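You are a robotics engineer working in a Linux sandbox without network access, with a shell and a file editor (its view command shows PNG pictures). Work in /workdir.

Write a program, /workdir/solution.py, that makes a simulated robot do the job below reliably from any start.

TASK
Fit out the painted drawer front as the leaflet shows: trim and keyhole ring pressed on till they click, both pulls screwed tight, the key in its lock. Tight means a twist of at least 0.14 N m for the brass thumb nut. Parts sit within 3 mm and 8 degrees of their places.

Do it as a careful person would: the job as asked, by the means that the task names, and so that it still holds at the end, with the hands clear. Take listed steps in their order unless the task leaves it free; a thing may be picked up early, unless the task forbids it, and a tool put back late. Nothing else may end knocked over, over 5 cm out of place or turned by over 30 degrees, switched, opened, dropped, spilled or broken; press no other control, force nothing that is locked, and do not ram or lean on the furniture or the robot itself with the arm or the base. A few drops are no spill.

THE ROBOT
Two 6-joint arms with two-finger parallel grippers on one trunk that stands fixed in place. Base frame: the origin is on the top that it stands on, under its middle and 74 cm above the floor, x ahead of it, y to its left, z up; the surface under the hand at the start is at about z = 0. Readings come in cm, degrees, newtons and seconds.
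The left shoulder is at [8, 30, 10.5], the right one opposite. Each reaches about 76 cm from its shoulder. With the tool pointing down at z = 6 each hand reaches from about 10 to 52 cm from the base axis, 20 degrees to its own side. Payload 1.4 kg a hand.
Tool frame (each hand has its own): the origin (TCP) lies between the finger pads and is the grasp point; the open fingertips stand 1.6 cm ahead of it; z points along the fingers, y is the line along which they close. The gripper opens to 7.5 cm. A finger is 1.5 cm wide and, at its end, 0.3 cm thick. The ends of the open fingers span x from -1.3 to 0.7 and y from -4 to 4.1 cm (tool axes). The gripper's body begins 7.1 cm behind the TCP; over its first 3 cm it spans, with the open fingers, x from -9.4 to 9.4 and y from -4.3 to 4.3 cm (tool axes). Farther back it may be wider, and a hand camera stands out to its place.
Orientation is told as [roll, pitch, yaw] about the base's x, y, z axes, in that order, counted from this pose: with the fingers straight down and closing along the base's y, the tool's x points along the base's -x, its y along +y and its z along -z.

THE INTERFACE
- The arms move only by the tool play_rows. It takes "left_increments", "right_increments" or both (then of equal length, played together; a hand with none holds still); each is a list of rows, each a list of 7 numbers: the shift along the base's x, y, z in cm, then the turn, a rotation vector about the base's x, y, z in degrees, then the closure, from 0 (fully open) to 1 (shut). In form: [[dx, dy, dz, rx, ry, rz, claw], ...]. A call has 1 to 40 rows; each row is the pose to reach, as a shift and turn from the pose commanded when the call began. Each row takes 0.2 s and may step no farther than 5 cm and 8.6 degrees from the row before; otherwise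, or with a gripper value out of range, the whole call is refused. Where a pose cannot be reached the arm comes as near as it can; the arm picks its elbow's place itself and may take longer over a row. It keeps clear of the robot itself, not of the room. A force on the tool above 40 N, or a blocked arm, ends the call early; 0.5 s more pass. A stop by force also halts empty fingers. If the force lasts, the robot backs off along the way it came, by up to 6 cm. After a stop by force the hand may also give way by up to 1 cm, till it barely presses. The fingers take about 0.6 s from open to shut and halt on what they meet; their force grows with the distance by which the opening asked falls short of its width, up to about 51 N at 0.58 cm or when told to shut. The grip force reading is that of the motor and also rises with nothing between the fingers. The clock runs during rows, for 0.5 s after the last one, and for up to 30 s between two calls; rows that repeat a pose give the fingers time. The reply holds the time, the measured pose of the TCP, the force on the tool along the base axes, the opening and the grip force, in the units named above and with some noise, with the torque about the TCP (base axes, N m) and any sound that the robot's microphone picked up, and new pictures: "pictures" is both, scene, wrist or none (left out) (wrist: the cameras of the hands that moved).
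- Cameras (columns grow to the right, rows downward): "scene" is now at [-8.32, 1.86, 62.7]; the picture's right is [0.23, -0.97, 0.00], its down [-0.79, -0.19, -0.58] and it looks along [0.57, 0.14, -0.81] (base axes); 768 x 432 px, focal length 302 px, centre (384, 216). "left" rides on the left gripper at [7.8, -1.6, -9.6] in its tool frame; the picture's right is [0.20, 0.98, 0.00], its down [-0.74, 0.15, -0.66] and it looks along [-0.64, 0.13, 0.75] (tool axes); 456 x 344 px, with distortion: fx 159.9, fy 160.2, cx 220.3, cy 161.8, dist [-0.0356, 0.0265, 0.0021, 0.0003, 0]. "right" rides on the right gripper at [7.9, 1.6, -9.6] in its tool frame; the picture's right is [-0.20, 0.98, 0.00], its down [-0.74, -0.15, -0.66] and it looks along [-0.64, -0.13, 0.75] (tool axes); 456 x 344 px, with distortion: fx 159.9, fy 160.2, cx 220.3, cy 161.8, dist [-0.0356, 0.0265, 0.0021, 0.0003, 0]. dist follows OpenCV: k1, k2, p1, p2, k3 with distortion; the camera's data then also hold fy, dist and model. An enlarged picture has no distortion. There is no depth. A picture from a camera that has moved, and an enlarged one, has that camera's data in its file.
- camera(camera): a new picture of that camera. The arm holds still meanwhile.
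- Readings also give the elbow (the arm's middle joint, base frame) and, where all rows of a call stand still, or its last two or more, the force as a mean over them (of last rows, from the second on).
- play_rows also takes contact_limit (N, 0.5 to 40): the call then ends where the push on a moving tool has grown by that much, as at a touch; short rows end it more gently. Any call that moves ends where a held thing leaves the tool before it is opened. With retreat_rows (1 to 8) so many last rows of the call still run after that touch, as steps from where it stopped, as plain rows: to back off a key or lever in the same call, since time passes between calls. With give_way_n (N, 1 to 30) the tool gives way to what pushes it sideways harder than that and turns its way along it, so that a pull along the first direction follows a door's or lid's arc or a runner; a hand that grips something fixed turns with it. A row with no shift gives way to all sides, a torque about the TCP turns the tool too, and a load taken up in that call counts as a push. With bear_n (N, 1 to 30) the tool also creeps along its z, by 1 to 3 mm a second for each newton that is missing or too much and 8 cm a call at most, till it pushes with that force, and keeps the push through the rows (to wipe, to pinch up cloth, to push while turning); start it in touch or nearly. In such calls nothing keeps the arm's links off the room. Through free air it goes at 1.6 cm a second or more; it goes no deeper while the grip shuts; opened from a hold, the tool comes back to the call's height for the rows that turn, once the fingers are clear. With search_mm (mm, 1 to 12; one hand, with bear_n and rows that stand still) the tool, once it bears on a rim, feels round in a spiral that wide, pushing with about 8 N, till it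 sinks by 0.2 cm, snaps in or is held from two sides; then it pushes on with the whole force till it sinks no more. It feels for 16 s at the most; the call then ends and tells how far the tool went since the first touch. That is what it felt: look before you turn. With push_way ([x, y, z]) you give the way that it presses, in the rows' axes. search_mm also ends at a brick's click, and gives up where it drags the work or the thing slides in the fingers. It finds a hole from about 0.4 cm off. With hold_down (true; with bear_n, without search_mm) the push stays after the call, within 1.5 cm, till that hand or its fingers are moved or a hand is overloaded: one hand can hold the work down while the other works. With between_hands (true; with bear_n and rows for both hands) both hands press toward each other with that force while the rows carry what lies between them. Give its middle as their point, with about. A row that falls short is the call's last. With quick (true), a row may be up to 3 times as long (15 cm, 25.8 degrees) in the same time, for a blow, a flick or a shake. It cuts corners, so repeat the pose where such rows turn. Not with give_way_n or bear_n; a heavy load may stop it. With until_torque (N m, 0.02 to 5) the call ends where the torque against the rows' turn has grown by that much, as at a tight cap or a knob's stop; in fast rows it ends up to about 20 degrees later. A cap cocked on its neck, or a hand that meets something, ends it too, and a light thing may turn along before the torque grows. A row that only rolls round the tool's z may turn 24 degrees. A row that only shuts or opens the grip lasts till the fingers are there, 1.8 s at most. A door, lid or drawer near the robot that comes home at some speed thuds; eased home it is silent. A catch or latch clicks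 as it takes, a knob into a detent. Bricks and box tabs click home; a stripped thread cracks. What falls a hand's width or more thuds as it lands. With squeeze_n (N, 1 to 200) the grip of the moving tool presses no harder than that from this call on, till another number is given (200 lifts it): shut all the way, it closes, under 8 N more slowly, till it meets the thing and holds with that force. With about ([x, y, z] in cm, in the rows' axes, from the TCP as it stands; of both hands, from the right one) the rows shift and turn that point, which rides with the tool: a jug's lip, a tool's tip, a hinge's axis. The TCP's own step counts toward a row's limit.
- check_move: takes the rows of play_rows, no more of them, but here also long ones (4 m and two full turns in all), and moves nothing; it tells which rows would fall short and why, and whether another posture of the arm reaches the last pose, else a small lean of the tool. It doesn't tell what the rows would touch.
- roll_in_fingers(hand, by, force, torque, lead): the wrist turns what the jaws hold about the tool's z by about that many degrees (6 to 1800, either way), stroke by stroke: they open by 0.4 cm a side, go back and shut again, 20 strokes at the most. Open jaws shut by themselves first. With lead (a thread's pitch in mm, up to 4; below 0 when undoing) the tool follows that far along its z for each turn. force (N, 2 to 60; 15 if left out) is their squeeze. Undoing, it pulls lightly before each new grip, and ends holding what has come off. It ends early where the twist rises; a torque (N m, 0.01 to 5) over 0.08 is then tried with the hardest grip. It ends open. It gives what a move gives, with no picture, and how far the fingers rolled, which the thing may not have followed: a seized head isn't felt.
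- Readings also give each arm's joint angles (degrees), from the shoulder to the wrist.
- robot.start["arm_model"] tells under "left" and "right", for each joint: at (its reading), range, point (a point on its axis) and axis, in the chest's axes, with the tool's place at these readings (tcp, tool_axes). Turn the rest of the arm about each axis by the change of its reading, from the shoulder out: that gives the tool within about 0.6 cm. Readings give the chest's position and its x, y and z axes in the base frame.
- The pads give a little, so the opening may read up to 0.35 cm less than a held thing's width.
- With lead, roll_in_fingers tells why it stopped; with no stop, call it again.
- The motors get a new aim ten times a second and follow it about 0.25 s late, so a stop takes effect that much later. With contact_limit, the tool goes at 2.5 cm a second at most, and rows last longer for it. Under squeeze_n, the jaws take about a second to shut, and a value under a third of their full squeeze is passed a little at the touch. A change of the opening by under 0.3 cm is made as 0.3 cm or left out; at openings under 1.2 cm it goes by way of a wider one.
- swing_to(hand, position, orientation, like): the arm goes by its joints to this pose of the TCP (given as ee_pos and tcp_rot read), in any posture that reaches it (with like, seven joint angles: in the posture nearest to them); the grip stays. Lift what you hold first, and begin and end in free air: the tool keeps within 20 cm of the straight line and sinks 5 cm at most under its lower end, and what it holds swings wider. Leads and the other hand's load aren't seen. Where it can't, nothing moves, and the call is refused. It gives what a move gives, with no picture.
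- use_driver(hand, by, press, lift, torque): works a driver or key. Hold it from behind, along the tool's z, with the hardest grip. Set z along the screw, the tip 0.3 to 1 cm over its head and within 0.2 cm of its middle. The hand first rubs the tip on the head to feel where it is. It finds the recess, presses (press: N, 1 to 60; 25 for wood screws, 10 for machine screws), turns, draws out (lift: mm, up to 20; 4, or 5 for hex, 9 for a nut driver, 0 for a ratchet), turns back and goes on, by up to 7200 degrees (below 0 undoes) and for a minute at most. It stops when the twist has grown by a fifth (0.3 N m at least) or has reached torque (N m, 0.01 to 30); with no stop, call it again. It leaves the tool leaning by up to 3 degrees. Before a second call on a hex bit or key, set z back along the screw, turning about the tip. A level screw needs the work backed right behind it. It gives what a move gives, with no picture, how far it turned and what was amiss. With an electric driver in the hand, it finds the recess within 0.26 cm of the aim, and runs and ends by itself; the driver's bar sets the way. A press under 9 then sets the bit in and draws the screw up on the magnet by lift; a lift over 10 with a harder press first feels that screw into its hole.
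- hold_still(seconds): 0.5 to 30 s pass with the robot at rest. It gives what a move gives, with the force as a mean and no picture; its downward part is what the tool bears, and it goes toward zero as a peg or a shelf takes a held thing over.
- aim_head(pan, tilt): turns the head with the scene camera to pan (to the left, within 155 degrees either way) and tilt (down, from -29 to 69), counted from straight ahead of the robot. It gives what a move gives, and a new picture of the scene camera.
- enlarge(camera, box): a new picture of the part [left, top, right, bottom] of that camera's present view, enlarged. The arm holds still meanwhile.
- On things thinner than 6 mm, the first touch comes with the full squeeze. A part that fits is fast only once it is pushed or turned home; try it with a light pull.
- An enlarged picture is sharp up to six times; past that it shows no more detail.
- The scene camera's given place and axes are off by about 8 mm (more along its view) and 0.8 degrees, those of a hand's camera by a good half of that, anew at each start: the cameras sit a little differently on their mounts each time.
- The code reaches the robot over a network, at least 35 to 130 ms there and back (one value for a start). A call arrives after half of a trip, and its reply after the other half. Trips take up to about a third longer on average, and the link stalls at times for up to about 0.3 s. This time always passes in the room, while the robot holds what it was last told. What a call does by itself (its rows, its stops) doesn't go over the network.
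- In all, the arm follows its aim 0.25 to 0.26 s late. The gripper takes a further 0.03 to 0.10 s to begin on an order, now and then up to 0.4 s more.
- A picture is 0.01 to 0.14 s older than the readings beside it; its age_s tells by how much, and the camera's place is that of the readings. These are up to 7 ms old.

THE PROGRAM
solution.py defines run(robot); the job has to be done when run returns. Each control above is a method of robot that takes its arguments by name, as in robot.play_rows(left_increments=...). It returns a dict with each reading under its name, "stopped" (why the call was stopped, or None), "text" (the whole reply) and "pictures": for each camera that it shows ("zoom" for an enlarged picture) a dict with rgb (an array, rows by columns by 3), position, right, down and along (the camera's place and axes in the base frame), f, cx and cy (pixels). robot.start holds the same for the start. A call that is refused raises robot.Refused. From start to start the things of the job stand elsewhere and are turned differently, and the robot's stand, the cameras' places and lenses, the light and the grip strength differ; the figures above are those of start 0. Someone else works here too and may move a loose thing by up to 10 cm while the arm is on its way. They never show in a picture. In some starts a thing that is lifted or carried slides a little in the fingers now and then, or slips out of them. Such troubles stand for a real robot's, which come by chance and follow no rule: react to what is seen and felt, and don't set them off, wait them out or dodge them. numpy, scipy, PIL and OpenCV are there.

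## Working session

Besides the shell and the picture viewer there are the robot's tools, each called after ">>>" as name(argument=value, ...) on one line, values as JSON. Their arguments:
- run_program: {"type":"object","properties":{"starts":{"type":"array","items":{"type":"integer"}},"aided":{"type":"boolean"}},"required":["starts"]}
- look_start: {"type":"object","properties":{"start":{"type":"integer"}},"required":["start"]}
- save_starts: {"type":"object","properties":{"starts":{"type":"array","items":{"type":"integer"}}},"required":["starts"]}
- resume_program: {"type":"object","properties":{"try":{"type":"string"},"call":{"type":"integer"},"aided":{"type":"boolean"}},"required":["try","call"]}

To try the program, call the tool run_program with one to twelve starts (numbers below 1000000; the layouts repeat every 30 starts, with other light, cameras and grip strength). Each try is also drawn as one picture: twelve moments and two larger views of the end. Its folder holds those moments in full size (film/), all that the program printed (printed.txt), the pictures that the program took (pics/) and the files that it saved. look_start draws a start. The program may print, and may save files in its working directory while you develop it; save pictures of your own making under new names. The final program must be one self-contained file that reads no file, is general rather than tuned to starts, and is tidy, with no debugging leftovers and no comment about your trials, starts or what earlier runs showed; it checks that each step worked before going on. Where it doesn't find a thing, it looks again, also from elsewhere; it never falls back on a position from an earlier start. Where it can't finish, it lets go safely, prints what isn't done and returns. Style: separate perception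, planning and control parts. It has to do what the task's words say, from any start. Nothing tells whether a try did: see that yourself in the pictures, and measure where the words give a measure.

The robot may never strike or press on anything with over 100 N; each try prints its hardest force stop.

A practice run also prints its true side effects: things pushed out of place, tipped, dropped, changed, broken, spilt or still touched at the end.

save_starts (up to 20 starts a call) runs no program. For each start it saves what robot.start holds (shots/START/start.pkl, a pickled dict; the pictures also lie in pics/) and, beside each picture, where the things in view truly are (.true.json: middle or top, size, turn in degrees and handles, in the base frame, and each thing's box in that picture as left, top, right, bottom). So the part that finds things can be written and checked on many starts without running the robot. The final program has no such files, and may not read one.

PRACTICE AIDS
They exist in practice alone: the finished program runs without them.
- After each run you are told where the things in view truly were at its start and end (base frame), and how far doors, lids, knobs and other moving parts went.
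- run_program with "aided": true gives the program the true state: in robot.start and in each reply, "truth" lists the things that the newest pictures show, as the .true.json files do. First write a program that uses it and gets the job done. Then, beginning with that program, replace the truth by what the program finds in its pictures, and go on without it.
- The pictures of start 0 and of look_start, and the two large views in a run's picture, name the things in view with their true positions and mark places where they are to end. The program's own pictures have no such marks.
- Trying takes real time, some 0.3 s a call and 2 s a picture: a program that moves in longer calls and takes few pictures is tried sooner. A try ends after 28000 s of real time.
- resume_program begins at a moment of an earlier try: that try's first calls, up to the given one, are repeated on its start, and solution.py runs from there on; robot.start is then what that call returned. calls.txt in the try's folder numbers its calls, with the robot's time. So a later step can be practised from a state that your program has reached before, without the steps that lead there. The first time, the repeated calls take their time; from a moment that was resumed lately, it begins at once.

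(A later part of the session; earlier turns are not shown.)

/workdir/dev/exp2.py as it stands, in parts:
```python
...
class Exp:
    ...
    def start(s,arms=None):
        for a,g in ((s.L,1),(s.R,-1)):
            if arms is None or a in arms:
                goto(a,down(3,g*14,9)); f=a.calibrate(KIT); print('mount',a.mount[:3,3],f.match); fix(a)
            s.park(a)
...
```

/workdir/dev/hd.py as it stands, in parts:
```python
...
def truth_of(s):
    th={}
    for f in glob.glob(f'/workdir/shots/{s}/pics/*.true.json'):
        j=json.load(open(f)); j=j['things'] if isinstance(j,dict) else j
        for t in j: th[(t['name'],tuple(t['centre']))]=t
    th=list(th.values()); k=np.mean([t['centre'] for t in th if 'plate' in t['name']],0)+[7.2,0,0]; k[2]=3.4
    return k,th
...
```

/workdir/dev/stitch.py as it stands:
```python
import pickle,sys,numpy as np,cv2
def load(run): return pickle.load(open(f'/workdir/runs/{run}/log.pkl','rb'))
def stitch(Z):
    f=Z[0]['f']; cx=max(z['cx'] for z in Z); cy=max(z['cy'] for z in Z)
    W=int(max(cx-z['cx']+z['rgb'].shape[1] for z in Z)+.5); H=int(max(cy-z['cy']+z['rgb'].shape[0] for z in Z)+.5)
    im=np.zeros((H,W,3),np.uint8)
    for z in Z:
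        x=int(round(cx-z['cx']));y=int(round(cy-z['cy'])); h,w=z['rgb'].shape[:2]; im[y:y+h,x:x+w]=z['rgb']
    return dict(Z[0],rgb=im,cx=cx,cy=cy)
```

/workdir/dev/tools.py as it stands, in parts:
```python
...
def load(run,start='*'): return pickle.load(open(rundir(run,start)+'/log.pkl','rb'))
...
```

```bash
cd /workdir && cat src/p60_planning.py src/p70_arm.py
```

```text
# ======================================================================================
# Planning: clearance, routes and grasps
# ======================================================================================

def finger_samples():
    """Points on the faces of the finger on the +y side, with the jaws shut."""
    sections = np.array([FINGER_TIP, FINGER_WAIST, FINGER_ROOT])
    sections[0, :, 2] = FINGERTIP
    sections = np.vstack([np.linspace(sections[0], sections[1], 9), np.linspace(sections[1], sections[2], 5)[1:]])
    return np.vstack([np.linspace(section[:2], section[2:], 6).reshape(-1, 3) for section in sections])


def housing_samples():
    """Points on the gripper's carriages, its motors and its camera."""
    def grid(*ranges):
        return np.array(list(itertools.product(*(np.linspace(*r) for r in ranges))))
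    motors = np.vstack([at_height(circle(3.2, (-4.4, 0), 8), z) for z in (-11, -15, -19)])
    return np.vstack([grid((-8, 0.7, 5), (-5.5, 5.5, 7), (-7, -7, 1)), grid((2, 9.4, 5), (-3, 3, 4), (-11, -8.2, 2)), motors])


FINGER_SAMPLES, HOUSING_SAMPLES = finger_samples(), housing_samples()


def both_fingers(gap):
    finger = FINGER_SAMPLES + [0, gap / 2, 0]
    return np.vstack([finger, finger * [1, -1, 1]])


def distance_to_segment(points, start, end):
    run = end - start
    share = np.clip(((points - start) * run).sum(axis=-1) / (run * run).sum(axis=-1), 0, 1)
    return np.linalg.norm(points - start - share[..., None] * run, axis=-1)


class Workspace:
    """Where one arm can hold its gripper, given the robot's own columns and the things on the table."""
    UPPER_ARM_RADIUS = 4.5

    def __init__(self, errors, columns, relief):
        self.errors, self.linkage, self.columns, self.relief = errors, errors.linkage, columns, relief

    def room_to_robot(self, poses, angles):
        points = carry_points(poses, np.vstack([HOUSING_SAMPLES, both_fingers(4)[::40]]))
        shoulders, elbows = (joint[..., None, :] for joint in self.linkage.upper_arms(angles))
        rooms = [distance_to_segment(points, shoulders, elbows).min(axis=-1) - self.UPPER_ARM_RADIUS]
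        for start, end, radius in self.columns:
            rooms.append(distance_to_segment(points, start, end).min(axis=-1) - radius)
            if np.linalg.norm(start[:2] - self.linkage.points[0, :2]) > 1:
                rooms.append(distance_to_segment(elbows[..., 0, :], start, end) - radius - self.UPPER_ARM_RADIUS)
        return np.min(rooms, axis=0)

    def costs(self, poses, gap, hover):
        """How ill each pose suits the tool with that opening; infinite where it can't be taken."""
        poses, index = np.unique(np.round(poses, 4) + 0.0, axis=0, return_inverse=True)
        angles = self.errors.angles_for(poses)
        above = self.errors.angles_for(make_pose(position=hover * Z_AXIS) @ poses)
        slack = np.minimum(self.linkage.slack(angles), self.linkage.slack(above) + 2)
        level = np.abs(poses[:, 2, 1]) < np.sin(np.radians(14))
        good = (slack > 0) & level & (poses[:, 2, 2] < -0.5)
        costs = np.full(len(poses), np.inf)
        poses, fingers = poses[good], both_fingers(gap)
        rooms = [(self.relief.clearance(poses, fingers, 0.0), 0.1, 0.05, 30),
                 (self.relief.clearance(poses, fingers, 0.15), 0.1, 0.1, 3),
                 (self.relief.clearance(poses, fingers, 0.45), 0.1, 0.3, 1),
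                 (self.relief.clearance(poses, HOUSING_SAMPLES, 1.05), 1.2, 0.8, 10),
                 (self.room_to_robot(poses, angles[good]), 2.5, 2.0, 10), (slack[good], 6, 6, 1)]
        costs[good] = sum(price * np.clip((wanted - room) / scale, 0, 1) for room, wanted, scale, price in rooms)
        costs[good] += 20 * np.abs(poses[:, 2, 1]) + 0.3 * (angles[good, 5] / 100) ** 2
        costs[good] += np.where((rooms[3][0] < 0) | (rooms[4][0] < 0), np.inf, 0)
        return costs[index.ravel()]

    def lifted(self, angles, level):
        """The angles with the tool raised to the level, leaning outward as far as its reach demands."""
        pose = self.errors.true_pose(angles)
        if pose[2, 3] >= level:
            return angles
        hinge = self.linkage.chain(angles)[2][1]
        poses = np.array([nudged(pose, np.r_[0, 0, level - pose[2, 3], -lean * hinge]) for lean in range(0, 45, 3)])
        options = self.errors.angles_for(poses)
        slack = self.linkage.slack(options)
        if slack.max() < -2:
            return angles - [0, 1.2 * (level - pose[2, 3]), 0, 0, 0, 0]
        return options[np.argmax(np.minimum(slack, 0))]

    def route(self, start, goal, load):
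        """Sets of angles that lead up, across and down to the goal; the load is points that ride with the tool."""
        points = np.vstack([HOUSING_SAMPLES, load])
        for level in (-2, 2, 4, 6, 8, 10, 13, 16, 20):
            nodes = [self.lifted(start, level), self.lifted(goal, level)]
            poses = np.array([self.errors.true_pose(angles) for angles in np.linspace(*nodes, 24)])
            if self.relief.clearance(poses, points, 1.5).min() > 1.5:
                break
        return nodes + [goal]


PAD = np.array([-0.1, 0, FINGERTIP - 0.4])
LEANS = (0, -6, 6, -12, 12, -20, 20, -28, 28, -36, 36, -44, 44)


def grasps_of(kind):
    """The tool's poses in the part's frame, and what each costs."""
    poses, costs = [], []
    for (rank, point), yaw, lean in itertools.product(enumerate(kind.grip_points), kind.grip_yaws, LEANS):
        axes = rotation(yaw * Z_AXIS) @ rotation(lean * Y_AXIS) @ FINGERS_DOWN
        pose = make_pose(axes, point - axes @ PAD)
        poses.append(raised(pose, max(0, kind.floor - apply(pose, FINGER_SAMPLES)[:, 2].min())))
        costs.append((lean / 14) ** 2 + 0.8 * ((rank + 1) // 2))
    return np.array(poses), np.array(costs)


def turns_of(pose, count):
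    return [pose @ flat_pose(0, 0, 0, 360 * index / count) for index in range(count)]


# ======================================================================================
# Control: one arm with its gripper and camera
# ======================================================================================

class Link:
    """The robot's controls; keeps the latest readings."""

    def __init__(self, robot):
        self.robot, self.start, self.readings = robot, robot.start, robot.start
        self.base = np.eye(4)

    def call(self, control, **arguments):
        reply = getattr(self.robot, control)(**arguments)
        if "left_ee_pos" in reply:
            self.readings = reply
        return reply

    def picture(self, camera, box):
        return self.call("enlarge", camera=camera, box=[int(round(value)) for value in box])["pictures"]["zoom"]


def camera_pose(picture):
    axes = np.transpose([picture["right"], picture["down"], picture["along"]])
    return make_pose(Rotation.from_matrix(axes).as_matrix(), picture["position"])


def view_of(picture, pose):
    return View(picture["rgb"], picture["f"], (picture["cx"], picture["cy"]), pose)


def box_round(pixels, size, least_width):
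    """The box, shaped like the picture and inside it, that holds the pixels."""
    low, high = np.clip(pixels.min(axis=0), 0, size), np.clip(pixels.max(axis=0), 0, size)
    extent = size * min(1.0, max(least_width / size[0], *((high - low) / size)))
    corner = np.clip((low + high - extent) / 2, 0, size - extent)
    return np.r_[corner, corner + extent]


class Arm:
    ROW_SHIFT, ROW_TURN, ROW_JOINTS = 3.0, 7.0, 5.0

    def __init__(self, link, side):
        self.link, self.side = link, side
        chest = make_pose(np.transpose(link.start["chest axes"]), link.start["chest position"])
        self.linkage = Linkage(link.start["arm_model"][side], link.base @ chest)
        self.errors = ArmErrors(self.linkage, self.angles())
        picture = link.start["pictures"][side]
        self.lens = view_of(picture, np.eye(4))
        self.mount = inverse(self.reading()) @ link.base @ camera_pose(picture)
        self.closure = max(0.0, 1 - self.gap() / OPEN_GAP)

    def read(self, name):
        return self.link.readings[f"{self.side}_{name}"]

    def angles(self):
        return np.array(self.read("joint angles"))[JOINTS]

    def gap(self):
        return self.read("finger_gap")

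    def force(self):
        return self.link.base[:3, :3] @ self.read("contact_force")

    def reading(self):
        axes = Rotation.from_euler("xyz", self.read("tcp_rot"), degrees=True).as_matrix() @ FINGERS_DOWN
        return self.link.base @ make_pose(axes, self.read("ee_pos"))

    def pose(self):
        """Where the tool is believed to be."""
        return self.errors.correction(self.angles()) @ self.reading()

    def call(self, control, **arguments):
        reply = self.link.call(control, **arguments)
        self.errors.follow(self.angles())
        return reply

    def play(self, steps, **options):
        """Plays steps, given in the kit's axes, as rows."""
        to_base = self.link.base[:3, :3]
        rows = [[*map(float, step[:3] @ to_base), *map(float, step[3:] @ to_base), float(self.closure)] for step in steps]
        return self.call("play_rows", **{f"{self.side}_increments": rows}, **options)

    def shift(self, step, pace=1.0, **options):
        """Moves along a straight line by the step."""
        share = max(np.linalg.norm(step[:3]) / self.ROW_SHIFT, np.linalg.norm(step[3:]) / self.ROW_TURN) / pace
        count = int(np.clip(np.ceil(share), 1, 40))
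        return self.play([step * (row + 1) / count for row in range(count)], **options)

    def glide(self, pose, pace=1.0, **options):
        return self.shift(step_between(self.reading(), self.errors.reading_for(pose)), pace, **options)

    def swing(self, waypoints):
        """Moves by the joints through the given sets of angles."""
        path = [self.angles()]
        for angles in waypoints:
            count = max(1, int(np.ceil(np.abs(angles - path[-1]).max() / self.ROW_JOINTS)))
            while True:
                leg = np.linspace(path[-1], angles, count + 1)
                poses = [self.linkage.pose(node) for node in leg]
                steps = np.array([step_between(a, b) for a, b in zip(poses, poses[1:])])
                if np.all(np.linalg.norm(steps.reshape(-1, 2, 3), axis=2) <= [self.ROW_SHIFT, self.ROW_TURN]):
                    break
                count += 1
            path += list(leg[1:])
        poses = [self.linkage.pose(node) for node in path]
        for first in range(0, len(poses) - 1, 40):
            reply = self.play([step_between(poses[first], pose) for pose in poses[first + 1:first + 41]])
            if reply["stopped"]:
                return False
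        return True

    def set_gap(self, gap, **options):
        self.closure = float(np.clip(1 - gap / OPEN_GAP, 0, 1))
        return self.play([np.zeros(6)] * 2, **options)

    def view(self, points=None, least_width=76):
        """A picture of all that the camera sees, or an enlarged one of some points."""
        camera, size = self.pose() @ self.mount, self.lens.size
        box = np.r_[0, 0, size] if points is None else box_round(self.lens.project(apply(inverse(camera), points)),
                                                                size, least_width)
        return view_of(self.link.picture(self.side, box), camera)

    def locate(self, views, scenery, in_hand=()):
        """Corrects the believed pose, and the views' poses, by fitting the fixed things to the views."""
        believed, doubt = self.pose(), self.errors.doubt()
        carry = carried_to(-believed[:3, 3])
        nearby = [(shape, believed @ pose) for shape, pose in [*in_hand, (gripper_shape(self.gap()), np.eye(4))]]
        width = 2.5 * max(view.focal for view in views) * (np.sqrt(np.trace(doubt[:3, :3])) / 18 + 0.002)
        reaches = [reach for reach in (40, 28, 20, 14, 9, 6) if reach < width] + [4, 3, 2]
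        fit = fit_shape(views, scenery, np.eye(4), carry @ doubt @ carry.T, reaches, in_front=nearby)
        back = np.linalg.inv(carry)
        self.errors.learn(step_between(believed, inverse(fit.pose) @ believed), back @ fit.covariance @ back.T)
        for view in views:
            view.pose = inverse(fit.pose) @ view.pose
        return fit

    def calibrate(self, scenery):
        """Finds where the camera sits by fitting the fingers to a picture of them."""
        tool, fingers = self.pose(), Shape(finger_pieces(self.gap()))
        view = self.view(apply(tool, fingers.points[fingers.points[:, 2] > -2] * 1.4))
        view.pose = self.mount
        doubt = spread(np.array([0.5, 0.5, 0.8]), 0.4, self.mount[:3, :3], self.mount[:3, 3])
        fits = [fit_shape([view], fingers, make_pose(position=self.mount[:3, :3] @ guess), doubt, [30, 20, 12, 8, 5, 3, 2],
                          behind=[(scenery, inverse(tool))], prior=np.eye(4))
                for guess in np.vstack([np.zeros(3), 0.7 * np.eye(3), -0.7 * np.eye(3)])]
        best = max(fits, key=lambda fit: fit.match)
        self.mount = inverse(best.pose) @ self.mount
        return best
```

```bash
cd /workdir; cat dev/build.py; cat dev/base.py
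```

```text
import glob,sys,types
def source(upto='p99'):
    return ''.join(open(f).read() for f in sorted(glob.glob('/workdir/src/p*.py')) if f.split('/')[-1][:3]<=upto)
def load(upto='p99'):
    import os
    path=f'/tmp/sol_{os.getpid()}.py'; open(path,'w').write(source(upto))
    m=types.ModuleType('sol'); m.__file__=path; sys.modules['sol']=m
    exec(compile(source(upto),path,'exec'),m.__dict__); return m
if __name__=='__main__': open('/workdir/solution.py','w').write(source())
import numpy as np, pickle, time
from scipy.spatial.transform import Rotation as Rot
R_DOWN = np.diag([-1.0, 1.0, -1.0])
def rv(v): return Rot.from_rotvec(np.radians(v)).as_matrix()
def logR(R): return np.degrees(Rot.from_matrix(R).as_rotvec())
def rpy(a): return Rot.from_euler('xyz', a, degrees=True).as_matrix() @ R_DOWN
def T(R=np.eye(3), p=(0,0,0)):
    M=np.eye(4); M[:3,:3]=R; M[:3,3]=p; return M
def inv(M): return T(M[:3,:3].T, -M[:3,:3].T@M[:3,3])
J=[0,1,3,4,5,6]
class Kin:
    def __init__(s, start, side):
        m=start['arm_model'][side]
        s.q0=np.array(m['at'])[J]; s.lim=np.array(m['range'])[J]
        c=np.array(start['chest position'])
        s.pt=np.array(m['point'])[J]+c; s.ax=np.array(m['axis'])[J]; s.ax/=np.linalg.norm(s.ax,axis=1)[:,None]
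        s.T0=T(Rot.from_matrix(np.array(m['tool_axes']).T).as_matrix(), np.array(m['tcp'])+c)
    def fk(s,q,jac=False):
        M=np.eye(4); A=[];P=[]
        for i in range(6):
            A.append(M[:3,:3]@s.ax[i]); P.append(M[:3,:3]@s.pt[i]+M[:3,3])
            R=rv(s.ax[i]*(q[i]-s.q0[i])); M=M@T(R,s.pt[i]-R@s.pt[i])
        M=M@s.T0
        if not jac: return M
        A=np.array(A);P=np.array(P)
        return M, np.vstack([np.radians(np.cross(A,M[:3,3]-P)).T, A.T]),A,P
    def ik(s,G,q=None):
        q=np.array([0,25,76,79,90,0.]) if q is None else np.array(q,float)
        for it in range(100):
            M,Jc,_,_=s.fk(q,True)
            e=np.r_[G[:3,3]-M[:3,3], logR(G[:3,:3]@M[:3,:3].T)]
            if np.abs(e).max()<1e-3: return q,True
            d=np.linalg.solve(Jc.T@Jc+1e-3*np.eye(6),Jc.T@e)
            d*=min(1,15/np.abs(d).max())
            q=np.clip(q+d,s.lim[:,0],s.lim[:,1])
        return q,False
class Rec:
    def __init__(s,robot): s.r=robot; s.log=[('start',{},robot.start)]; s.last=robot.start; s.start=robot.start
    def __getattr__(s,n):
        f=getattr(s.r,n)
        def g(**k):
            t=time.time(); o=f(**k); o['_wall']=time.time()-t; s.log.append((n,k,o))
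            if 'left_ee_pos' in o: s.last=o
            return o
        return g
    def save(s): pickle.dump(s.log,open('log.pkl','wb'))
class Hand:
    def __init__(s,rob,side):
        s.rob=rob; s.side=side; s.kin=Kin(rob.start,side); s.claw=0.0
    def pose(s): r=s.rob.last; return T(rpy(r[s.side+'_tcp_rot']), r[s.side+'_ee_pos'])
    def q(s): return np.array(s.rob.last[s.side+'_joint angles'])[J]
    def rows(s,rows,**k): return s.rob.play_rows(**{s.side+'_increments':[list(map(float,r)) for r in rows]},**k)
    def go(s,G,step=3.0,astep=7.0,**k):
        M=s.pose(); dp=G[:3,3]-M[:3,3]; dr=logR(G[:3,:3]@M[:3,:3].T)
        n=int(max(1,np.ceil(np.linalg.norm(dp)/step),np.ceil(np.linalg.norm(dr)/astep)))
        return s.rows([np.r_[dp*i/n,dr*i/n,s.claw] for i in range(1,n+1)],**k)
    def err(s,G):
        M=s.pose(); return np.r_[M[:3,3]-G[:3,3],logR(M[:3,:3]@G[:3,:3].T)]
def proj(p,X):
    d=np.array(X)-p['position']; z=d@p['along']
    return np.stack([p['cx']+p['f']*(d@p['right'])/z, p['cy']+p['f']*(d@p['down'])/z],-1)
def camT(p): return T(Rot.from_matrix(np.array([p['right'],p['down'],p['along']]).T).as_matrix(),p['position'])
def goq(h,q1):
    q0=h.q(); q1=np.array(q1,float)
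    n=max(1,int(np.ceil(np.abs(q1-q0).max()/3.5)))
    for a in range(0,n,20):
        Ma=h.kin.fk(q0+(q1-q0)*a/n); rows=[]
        for i in range(a+1,min(n,a+20)+1):
            G=h.kin.fk(q0+(q1-q0)*i/n); rows.append(np.r_[G[:3,3]-Ma[:3,3],logR(G[:3,:3]@Ma[:3,:3].T),h.claw])
        r=h.rows(rows)
    return r
```

```bash
cd /workdir && cat dev/exp.py dev/exp2.py; cat dev/hd.py; cat dev/tools.py
```

```text
import sys,pickle,time
sys.path.insert(0,'/workdir/dev')
from tools import *
from base import Rec
def stacked(*shapes):
    out=[]
    for i,s in enumerate(shapes): out+=s.pieces
    return Shape(out)
KIT=stacked(SHEET,BOARD)
def truth(o): return o.get('truth',[])
def setup(robot):
    rob=Rec(robot); link=Link(rob)
    th=truth(robot.start); th=th['things'] if isinstance(th,dict) else th
    k=np.mean([t['centre'] for t in th if 'plate' in t['name']],0)+[7.2,0,0]; k[2]=3.4
    link.base=make_pose(position=-k)
    return rob,link,Arm(link,'left'),Arm(link,'right')
def down(x,y,z,roll=0,lean=0): return make_pose(rotation(roll*Z_AXIS)@rotation(lean*Y_AXIS)@FINGERS_DOWN,(x,y,z))
def goto(a,G):
    q=a.linkage.solve(a.errors.reading_for(G)); assert a.linkage.slack(q)>-3,(q,G)
    a.swing([q])
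def fix(a,pts=None,scen=None,**k):
    v=[a.view()]+([a.view(pts)] if pts is not None else []); b=a.pose(); f=a.locate(v,scen or KIT,**k)
    print('  fix',a.side,step_between(b,a.pose()).round(2),'match %.2f'%f.match,f.samples); return v
from exp import *
def grasp_pose(kind,yaw,lean,point=0):
    axes=rotation(yaw*Z_AXIS)@rotation(lean*Y_AXIS)@FINGERS_DOWN
    G=make_pose(axes,kind.grip_points[point]-axes@[.05,0,FINGERTIP-.4])
    low=apply(G,[(.62,0,FINGERTIP),(-.51,0,FINGERTIP)])[:,2].min()
    return raised(G,max(0,kind.floor-low))
def heard(r): return [l for l in r['text'].split('\n') if not l.startswith(('left','right','chest','head','t:'))]
def around(shape,pose,pad=.8,maxr=5):
    c=np.clip(shape.corners,-maxr,maxr); return apply(pose,c+np.sign(c-c.mean(0))*pad)
class Exp:
    def __init__(s,rob,L,R): s.rob=rob; s.L=L; s.R=R; s.pieces=list(KIT.pieces); s.scen=KIT; s.log=[]
    def start(s,arms=None):
        for a,g in ((s.L,1),(s.R,-1)):
            if arms is None or a in arms:
                goto(a,down(3,g*14,9)); f=a.calibrate(KIT); print('mount',a.mount[:3,3],f.match); fix(a)
            s.park(a)
    def space(s,a):
        cols=[(b.linkage.points[0]-[0,0,7],b.linkage.points[0]+[0,0,7],4.5) for b in (s.L,s.R)]+[(apply(a.link.base,(0,0,0)),apply(a.link.base,(-3,0,60)),3.)]
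        return Workspace(a.errors,cols,Relief(s.pieces))
    def goto(s,a,G,load=None):
        q=a.linkage.solve(a.errors.reading_for(G)); assert a.linkage.slack(q)>-3,(q,G)
        a.swing(s.space(a).route(a.angles(),q,both_fingers(a.gap()) if load is None else load))
    def up(s,a,z): a.swing([s.space(a).lifted(a.angles(),z)])
    def plan(s,a,kind,P,seat,drop=0):
        t=time.time(); g,c=grasps_of(kind); w=s.space(a); c=c+w.costs(P@g,kind.width+1.4,2.5)
        seats=turns_of(seat,kind.symmetry); C=w.costs((np.array([raised(x,drop) for x in seats])[:,None]@g).reshape(-1,4,4),kind.width+.5,kind.entry+1.2-seat[2,3]).reshape(len(seats),-1)+c
        C+=np.array([(np.linalg.norm(step_between(P,x)[3:])/180)**2 for x in seats])[:,None]*(3 if kind is LONG_MOULDING else .3)
        i,j=np.unravel_index(np.argmin(C),C.shape); print('plan',C[i,j],c[j],'seat turn',i,'grasp yaw %.0f lean %.0f'%(yaw_of(g[j]@make_pose(FINGERS_DOWN)),180-tilt_of(g[j])),g[j][:3,3].round(2),'%.2fs'%(time.time()-t))
        return g[j],seats[i]
    def park(s,a): a.swing([np.array([-45,-10,95,70,90,0.])])
    def note(s,tag,views,**k): s.log.append(dict(tag=tag,views=[(v.rgb,v.focal,v.centre,v.pose) for v in views],**k))
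    def truth(s,name):
        for n,k,o in s.rob.log[::-1]:
            th=truth(o); th=th['things'] if isinstance(th,dict) else th
            if th: return [((np.array(t['centre'])+s.L.link.base[:3,3]).round(2).tolist(),t['yaw'],t['tilt']) for t in th if name.split()[-1] in t['name']]
    def look_part(s,a,kind,P,reach=[25,18,12,8,5,3,2],cov=None):
        v=[a.view(),a.view(around(kind.shape,P))]; b=a.pose()
        f=a.locate(v,s.scen); g=(gripper_shape(a.gap()),a.pose())
        F=fit_shape(v,kind.shape,P,spread(np.array([.5,.5,.1]),np.array([.5,.5,5])) if cov is None else cov,reach,behind=[(s.scen,np.eye(4))],in_front=[g])
        print('  look',step_between(b,a.pose()).round(2),'m%.2f'%f.match,'part',F.pose[:3,3].round(2),rotation_vector(F.pose[:3,:3]).round(1),'m%.2f'%F.match)
        s.note('part',v,kind=kind.name,pose=F.pose,tool=a.pose(),gap=a.gap()); return F.pose
    def look_held(s,a,kind,H,seat=None,cov=None):
        T=a.pose(); pts=around(kind.shape,T@H)
        if seat is not None: pts=np.vstack([pts,around(kind.shape,seat)])
        v=[a.view(),a.view(pts)]; f=a.locate(v,s.scen,in_hand=[(kind.shape,H)]); T2=a.pose()
        F=fit_shape(v,kind.shape,T2@H,spread(.15,2.) if cov is None else cov,[14,9,6,4,3,2],behind=[(s.scen,np.eye(4))],in_front=[(gripper_shape(a.gap()),T2)])
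        H2=inverse(T2)@F.pose
        print('  held',step_between(T,T2).round(2),'m%.2f'%f.match,'dH',step_between(T2@H,F.pose).round(2),'m%.2f'%F.match,'err',step_between(seat,F.pose).round(2) if seat is not None else F.pose[:3,3].round(2))
        s.note('held',v,kind=kind.name,pose=F.pose,tool=T2,gap=a.gap()); return H2
    def pick(s,a,kind,P,g,lift=2.5):
        print('PICK',kind.name)
        a.closure=1-min(7.5,kind.width+1.4)/7.5
        q=a.errors.angles_for(P@g); w=s.space(a); a.swing(w.route(a.angles(),w.lifted(q,(P@g)[2,3]+6),both_fingers(4))); fix(a,scen=s.scen); a.glide(raised(P@g,2.5)); P=s.look_part(a,kind,P)
        a.glide(raised(P@g,1.0),.4); P=s.look_part(a,kind,P,[8,5,3,2]); a.glide(P@g,.2); a.glide(P@g); P=s.look_part(a,kind,P,[5,3,2]); print('  at',step_between(P@g,a.pose()).round(2))
        r=a.set_gap(0); print('  gap',a.gap(),a.read('grasp_force'),heard(r)); H=inverse(a.pose())@P
        H=s.look_held(a,kind,H); r=a.shift(np.array([0,0,lift,0,0,0.]),.5); print('  gap',a.gap(),heard(r)); H=s.look_held(a,kind,H); print('  truth',s.truth(kind.name)); return H
    def hover(s,a,kind,H,seat,off=(0,0,0,0,0,0)):
        top=seat.copy(); top[2,3]=kind.entry; top=nudged(top,np.array(off,float))
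        w=s.space(a); G=top@inverse(H); s.up(a,7); a.swing(w.route(a.angles(),w.lifted(a.errors.angles_for(G),G[2,3]+3.5),apply(H,kind.shape.points[::10]))); fix(a,scen=s.scen,in_hand=[(kind.shape,H)])
        for h in (1.2,.35,.3,.3):
            a.glide(raised(top,h)@inverse(H),.4); H=s.look_held(a,kind,H,seat)
            e=step_between(top,a.pose()@H)
            if h<1 and np.linalg.norm(e[:2])<.06: break
        return H
    def show(s,a,H,seat,r): print('   ',step_between(seat,a.pose()@H).round(2),'F',a.force().round(1),'gap',a.gap(),heard(r))
    def job(s,a,kind,P,seat,press=(4,8,14,22,30)):
        g,seat=s.plan(a,kind,P,seat); H=s.pick(a,kind,P,g); print('PLACE'); H=s.hover(a,kind,H,seat)
        r=a.shift(np.array([0,0,-(a.pose()@H)[2,3]+seat[2,3]-.8,0,0,0]),.06,contact_limit=3); s.show(a,H,seat,r); H=s.look_held(a,kind,H,seat)
        for n in press:
            r=a.play([np.zeros(6)]*10,bear_n=n); print('  bear',n); s.show(a,H,seat,r); H=s.look_held(a,kind,H,seat)
            if 'snap' in r['text']: break
        s.release(a,kind,H,seat)
    def release(s,a,kind,H,seat):
        if a.force()[2]>3: r=a.play([np.zeros(6)]*10,bear_n=1); print('  relieve'); s.show(a,H,seat,r)
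        P=a.pose()@H; r=a.set_gap(kind.width+1.0); print('  open',a.force().round(1),heard(r)); a.shift(np.array([0,0,3,0,0,0.]),.4)
        P=s.look_part(a,kind,seat if kind is not NUT else P,[14,9,6,4,3,2],spread(.2,2)); print('  RESULT',step_between(seat,P).round(2),s.truth(kind.name))
        s.pieces+=moved(kind.shape.pieces,P); s.scen=Shape(s.pieces); s.up(a,8)

    def lay(s,a,kind,P,seat,drop):
        g,seat=s.plan(a,kind,P,seat,drop); H=s.pick(a,kind,P,g,lift=4 if kind is KEY else 2.5); print('PLACE'); H=s.hover(a,kind,H,seat)
        for i in range(6):
            z=(a.pose()@H)[2,3]-seat[2,3]-drop
            if z<.08 or a.force()[2]>8: break
            r=a.shift(np.array([0,0,-min(z,.5),0,0,0]),.06,contact_limit=4); s.show(a,H,seat,r); H=s.look_held(a,kind,H,seat)
        return H,seat
"""offline head data of run 16"""
from tools import *
import json

def truth_of(s):
    th={}
    for f in glob.glob(f'/workdir/shots/{s}/pics/*.true.json'):
        j=json.load(open(f)); j=j['things'] if isinstance(j,dict) else j
        for t in j: th[(t['name'],tuple(t['centre']))]=t
    th=list(th.values()); k=np.mean([t['centre'] for t in th if 'plate' in t['name']],0)+[7.2,0,0]; k[2]=3.4
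    return k,th
def mosaic16(s):
    L=load(16,s); p=[o for n,k,o in L if n=='aim_head'][1]['pictures']['scene']
    Z=[o['pictures']['zoom'] for n,k,o in L if k.get('camera')=='scene']
    f=3*p['f']; c=3*np.array([p['cx'],p['cy']]); im=cv2.resize(p['rgb'],None,fx=3,fy=3,interpolation=cv2.INTER_CUBIC); lo=[];hi=[]
    for z in sorted(Z,key=lambda z:z['f']):
        k=f/z['f']; o=c-k*np.array([z['cx'],z['cy']]); M=np.array([[k,0,o[0]+.5*k-.5],[0,k,o[1]+.5*k-.5]])
        w=cv2.warpAffine(z['rgb'],M,im.shape[1::-1],flags=cv2.INTER_CUBIC,borderMode=cv2.BORDER_REPLICATE); m=cv2.warpAffine(np.ones(z['rgb'].shape[:2],'u1'),M,im.shape[1::-1],flags=cv2.INTER_NEAREST)>0
        im[m]=w[m]; lo.append(o); hi.append(o+k*np.array([768,432]))
    lo=np.maximum(np.min(lo,0),0).astype(int); hi=np.max(hi,0).astype(int)
    o=[o for n,k,o in L if n=='aim_head'][1]
    return View(im[lo[1]:hi[1],lo[0]:hi[0]].copy(),f,c-lo,cam_pose(p)),L,o
import sys,pickle,glob,time
sys.path.insert(0,'/workdir/dev')
import build; S=build.load()
from sol import *
from mont import mont
from stitch import stitch
np.set_printoptions(precision=3,suppress=True,linewidth=170)
def rundir(run,start='*'): return glob.glob(f'/workdir/runs/{int(run):03d}_start{start}')[0]
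def load(run,start='*'): return pickle.load(open(rundir(run,start)+'/log.pkl','rb'))
def cam_pose(p): return make_pose(Rotation.from_matrix(np.array([p['right'],p['down'],p['along']]).T).as_matrix(),p['position'])
def mkview(p,pose=None):
    rgb=p['rgb']; c=(p['cx'],p['cy'])
    if 'dist' in p:
        K=np.array([[p['f'],0,p['cx']-.5],[0,p['fy'],p['cy']-.5],[0,0,1]]); K2=K.copy(); K2[1,1]=p['f']
        m=cv2.initUndistortRectifyMap(K,np.array(p['dist']),None,K2,rgb.shape[1::-1],cv2.CV_32FC1); rgb=cv2.remap(rgb,*m,cv2.INTER_CUBIC)
    return View(rgb,p['f'],c,cam_pose(p) if pose is None else pose)
def overlay(view,bodies,which=None,scale=2,edges=None):
    im=cv2.resize(view.rgb,None,fx=scale,fy=scale,interpolation=cv2.INTER_CUBIC)
    d=Drawing(view,bodies)
    for b in (range(len(bodies)) if which is None else which):
        e=d.edges(b,2.0)
        if e is None: continue
        e.search(2.5)
        for u,t,o in zip(e.pixels,e.trust()/e.weights,e.offsets):
            c=(0,255,0) if t>.3 and abs(o)<1.2 else (255,0,255)
            x,y=(u*scale).astype(int); im[y,x]=c
    return im
def ortho(v,x0,x1,y0,y1,z,res,grid=1.0):
    xs=x1-(np.arange(int((x1-x0)/res))+.5)*res; ys=y1-(np.arange(int((y1-y0)/res))+.5)*res
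    Y,X=np.meshgrid(ys,xs); u=v.project(np.stack([X,Y,np.full_like(X,z)],-1))-.5
    im=cv2.remap(v.rgb,u[...,0].astype('f4'),u[...,1].astype('f4'),cv2.INTER_CUBIC)
    if grid:
        for x in range(int(np.ceil(x0)),int(np.floor(x1))+1):
            r=int((x1-x)/res); cv2.putText(im,str(x),(0,r),0,.4,(255,255,255))
            for y in range(int(np.ceil(y0)),int(np.floor(y1))+1):
                c=int((y1-y)/res); cv2.drawMarker(im,(c,r),(0,255,255),cv2.MARKER_CROSS,4)
        for y in range(int(np.ceil(y0)),int(np.floor(y1))+1): cv2.putText(im,str(y),(int((y1-y)/res),12),0,.4,(255,255,255))
    return im
def save(im,name='o'): cv2.imwrite(f'/workdir/pics/{name}.png',im[...,::-1])
def loadW(run,start='*'):
    W=pickle.load(open(rundir(run,start)+'/W.pkl','rb'))
    for w in W: w['views']=[View(*v) for v in w['views']]
    return W
KINDS={k.name:k for k in vars(S).values() if isinstance(k,Kind)}; KINDS.update({k.name:k for k in LEAVES})
def dots(v,bodies,which,col=(0,255,0),sp=4.):
    im=v.rgb.copy(); d=Drawing(v,bodies)
    for b in which:
        e=d.edges(b,sp)
        if e is not None:
            for u in e.pixels.astype(int): im[u[1],u[0]]=col
    return im
```

```bash
cd /workdir && cat runs/015_start12/solution.py | head -60; echo ----; cat runs/015_start12/printed.txt | cut -c1-260 | head -70; ls runs/015_start12
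```

```text
import sys
sys.path.insert(0,'/workdir/dev')
from exp2 import *
def run(robot):
    for i in range(8):
        t=time.time()
        r=robot.roll_in_fingers(hand='left',by=1800,force=25,torque=.2,lead=1); print(time.time()-t,r['t'],r['left_ee_pos'],r['left_tcp_rot'],r['left_moment'],r['stopped'],heard(r),[k for k in r if not k.startswith(('left','right'))])
        p=robot.enlarge(camera='left',box=[150,110,290,215]); print([t for t in p.get('truth',[]) if 'nut' in t['name']][1:])
        if r['stopped'] or len(heard(r))>2: break
    print(r['text'])
----
103.50891900062561 584.3 [31.08, 19.1, 6.58] [-1.1, 1.2, -124.9] [-0.02, -0.02, 0.01] None ['fingers rolled: 181.0', 'strokes: 3'] ['stopped', 'text', 't', 'chest position', 'chest axes', 'head pan, tilt', 'fingers rolled', 'strokes', 'truth', 'pictures']
[]
114.2316906452179 648.4 [31.09, 19.12, 6.5] [-1.2, 0.9, -127.8] [-0.02, 0.02, 0.0] None ['fingers rolled: 181.0', 'strokes: 3'] ['stopped', 'text', 't', 'chest position', 'chest axes', 'head pan, tilt', 'fingers rolled', 'strokes', 'truth', 'pictures']
[]
112.03636384010315 711.0 [30.99, 19.25, 6.34] [-1.1, 0.7, -125.9] [0.02, 0.03, 0.01] None ['fingers rolled: 186.0', 'strokes: 3'] ['stopped', 'text', 't', 'chest position', 'chest axes', 'head pan, tilt', 'fingers rolled', 'strokes', 'truth', 'pictures']
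[]
117.05548739433289 773.9 [30.7, 19.02, 6.19] [-1.4, 1.3, -124.6] [-0.03, -0.03, 0.0] None ['fingers rolled: 180.0', 'strokes: 2'] ['stopped', 'text', 't', 'chest position', 'chest axes', 'head pan, tilt', 'fingers rolled', 'strokes', 'truth', 'pictures']
[]
149.83416271209717 841.2 [30.83, 19.12, 6.55] [0.8, -1.1, 56.6] [0.0, -0.03, -0.01] the twist at the wrist rose to the torque asked for ['fingers rolled: 181.0', 'strokes: 4', 'stopped: the twist at the wrist rose to the torque asked for'] ['stopped', 'text', 
[]
t: 841.2
left_ee_pos: [30.83, 19.12, 6.55]
left_tcp_rot: [0.8, -1.1, 56.6]
left_contact_force: [-0.2, 0.5, 0.4]
left_mean force: [0.1, -0.07, -0.01]
left_moment: [0.0, -0.03, -0.01]
left_finger_gap: 7.45
left_grasp_force: 0.1
left_joint angles: [15.6, 4.1, 0.0, 113.8, 62.6, 91.3, 72.2]
left_elbow: [9.81, 28.91, 36.79]
right_ee_pos: [25.37, -49.29, 20.65]
right_tcp_rot: [0.4, -24.2, -44.7]
right_contact_force: [0.3, -0.5, -0.3]
right_mean force: [0.06, 0.11, 0.04]
right_moment: [0.04, 0.01, -0.02]
right_finger_gap: 1.43
right_grasp_force: 0.0
right_joint angles: [-45.2, -9.8, 0.0, 95.4, 70.2, 89.4, -0.4]
right_elbow: [4.21, -28.19, 36.49]
chest position: [0.02, -0.0, 10.51]
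chest axes: [[1.0, 0.0, 0.0], [0.0, 1.0, 0.0], [0.0, 0.0, 1.0]]
head pan, tilt: [4.2, 58.3]
fingers rolled: 181.0
strokes: 4
stopped: the twist at the wrist rose to the torque asked for
calls.txt
film
film.png
pics
printed.txt
solution.py
```

```bash
cd /workdir && cat > /tmp/b.py <<'E'
import sys; sys.path.insert(0,'/workdir/dev')
from hd import *
st=pickle.load(open('/workdir/shots/0/start.pkl','rb'))
print(st.keys()); print(st['arm_model']['left']['range']); print(np.round(st['arm_model']['left']['point'],2)); print(st['arm_model']['left']['tcp'])
L=load(12)
for n,k,o in L:
    if 'snap' in o.get('text',''): print(n,{a:b for a,b in o.items() if a not in('pictures','truth')}); break
for s in range(20):
    k,th=truth_of(s); print(s,k.round(1),[(t['yaw'],t['tilt'],(np.array(t['centre'])-k).round(1).tolist()) for t in th if t['name'].endswith('key')], len(th))
print(set(t['name'] for t in th))
E
python3 /tmp/b.py
```

```text
dict_keys(['stopped', 'text', 't', 'left_ee_pos', 'left_tcp_rot', 'left_contact_force', 'left_moment', 'left_finger_gap', 'left_grasp_force', 'left_joint angles', 'left_elbow', 'right_ee_pos', 'right_tcp_rot', 'right_contact_force', 'right_moment', 'right_finger_gap', 'right_grasp_force', 'right_joint angles', 'right_elbow', 'chest position', 'chest axes', 'head pan, tilt', 'pictures', 'arm_model'])
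[[-148.0, 173.0], [-88.0, 118.0], [0.0, 0.0], [2.0, 175.0], [-88.0, 88.0], [2.0, 178.0], [-118.0, 118.0]]
[[ 6.   30.   -4.09]
 [ 8.   29.98  0.  ]
 [ 8.   29.98  0.  ]
 [19.41 29.91 23.81]
 [44.62 29.73 24.69]
 [48.45 29.71 17.23]
 [44.45 29.71 13.76]]
[39.85, 29.62, 0.73]
play_rows {'stopped': None, 'text': "t: 40.8\nleft_ee_pos: [36.58, 2.33, 5.2]\nleft_tcp_rot: [1.7, -5.7, -91.7]\nleft_contact_force: [0.4, 1.7, 11.6]\nleft_mean force: [0.85, -0.5, 11.67]\nleft_moment: [0.07, 0.3, -0.04]\nleft_finger_gap: 1.52\nleft_grasp_force: 50.8\nleft_joint angles: [45.4, 34.5, 0.0, 75.4, 64.9, 87.1, -46.1]\nleft_elbow: [17.9, 17.89, 32.3]\nright_ee_pos: [25.56, -49.26, 20.92]\nright_tcp_rot: [0.3, -25.4, -45.3]\nright_contact_force: [-0.2, 0.0, -0.5]\nright_mean force: [0.07, 0.07, 0.04]\nright_moment: [0.0, -0.04, -0.02]\nright_finger_gap: 7.5\nright_grasp_force: 0.1\nright_joint angles: [-44.7, -10.5, 0.0, 95.7, 69.4, 90.0, 0.5]\nright_elbow: [4.0, -28.0, 36.47]\nleft joints allow a turn about the tool's z of: [70.0, -170.0]\nchest position: [0.02, -0.0, 10.51]\nchest axes: [[1.0, 0.0, 0.0001], [0.0, 1.0, 0.0], [-0.0001, 0.0, 1.0]]\nhead pan, tilt: [4.2, 58.3]\nheard: snap", 't': 40.8, 'left_ee_pos': [36.58, 2.33, 5.2], 'left_tcp_rot': [1.7, -5.7, -91.7], 'left_contact_force': [0.4, 1.7, 11.6], 'left_mean force': [0.85, -0.5, 11.67], 'left_moment': [0.07, 0.3, -0.04], 'left_finger_gap': 1.52, 'left_grasp_force': 50.8, 'left_joint angles': [45.4, 34.5, 0.0, 75.4, 64.9, 87.1, -46.1], 'left_elbow': [17.9, 17.89, 32.3], 'right_ee_pos': [25.56, -49.26, 20.92], 'right_tcp_rot': [0.3, -25.4, -45.3], 'right_contact_force': [-0.2, 0.0, -0.5], 'right_mean force': [0.07, 0.07, 0.04], 'right_moment': [0.0, -0.04, -0.02], 'right_finger_gap': 7.5, 'right_grasp_force': 0.1, 'right_joint angles':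 [-44.7, -10.5, 0.0, 95.7, 69.4, 90.0, 0.5], 'right_elbow': [4.0, -28.0, 36.47], "left joints allow a turn about the tool's z of": [70.0, -170.0], 'chest position': [0.02, -0.0, 10.51], 'chest axes': [[1.0, 0.0, 0.0001], [0.0, 1.0, 0.0], [-0.0001, 0.0, 1.0]], 'head pan, tilt': [4.2, 58.3], 'heard': 'snap', '_wall': 12.402842283248901}
0 [29.2  2.   3.4] [(-90.0, 0, [20.3, -38.5, 0.9])] 16
1 [29.2 17.   3.4] [(-90.0, 0, [20.3, -38.5, 0.9])] 16
2 [24.2  7.   3.4] [(-90.0, 0, [20.3, -38.5, 0.9])] 16
3 [29.2 12.   3.4] [(-90.0, 0, [20.3, -38.5, 0.9])] 16
4 [29.2 22.   3.4] [(-90.0, 0, [20.3, -38.5, 0.9])] 16
5 [ 29.2 -18.    3.4] [(-90.0, 0, [20.3, -38.5, 0.9])] 16
6 [29.2 22.   3.4] [(-90.0, 0, [20.3, -38.5, 0.9])] 16
7 [29.2 12.   3.4] [(-90.0, 0, [20.3, -38.5, 0.9])] 16
8 [29.2  2.   3.4] [(-90.0, 0, [20.3, -38.5, 0.9])] 16
9 [24.2  7.   3.4] [(-90.0, 0, [20.3, -38.5, 0.9])] 16
10 [24.2 12.   3.4] [(-90.0, 0, [20.3, -38.5, 0.9])] 16
11 [29.2 17.   3.4] [(-90.0, 0, [20.3, -38.5, 0.9])] 16
12 [29.2  2.   3.4] [(-90.0, 0, [20.3, -38.5, 0.9])] 16
13 [29.2 12.   3.4] [(-90.0, 0, [20.3, -38.5, 0.9])] 16
14 [29.2  2.   3.4] [(-90.0, 0, [20.3, -38.5, 0.9])] 16
15 [29.2  2.   3.4] [(-90.0, 0, [20.3, -38.5, 0.9])] 16
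16 [29.2 12.   3.4] [(-90.0, 0, [20.3, -38.5, 0.9])] 16
17 [29.2 22.   3.4] [(-90.0, 0, [20.3, -38.5, 0.9])] 16
18 [24.2 12.   3.4] [(-90.0, 0, [20.3, -38.5, 0.9])] 16
19 [29.2 17.   3.4] [(-90.0, 0, [20.3, -38.5, 0.9])] 16
{'left carved leaf', 'corner rosette', 'right carved leaf', 'brass back plate', 'brass thumb nut', 'long moulding', 'short moulding', 'drawer key', 'brass bail pull'}
```

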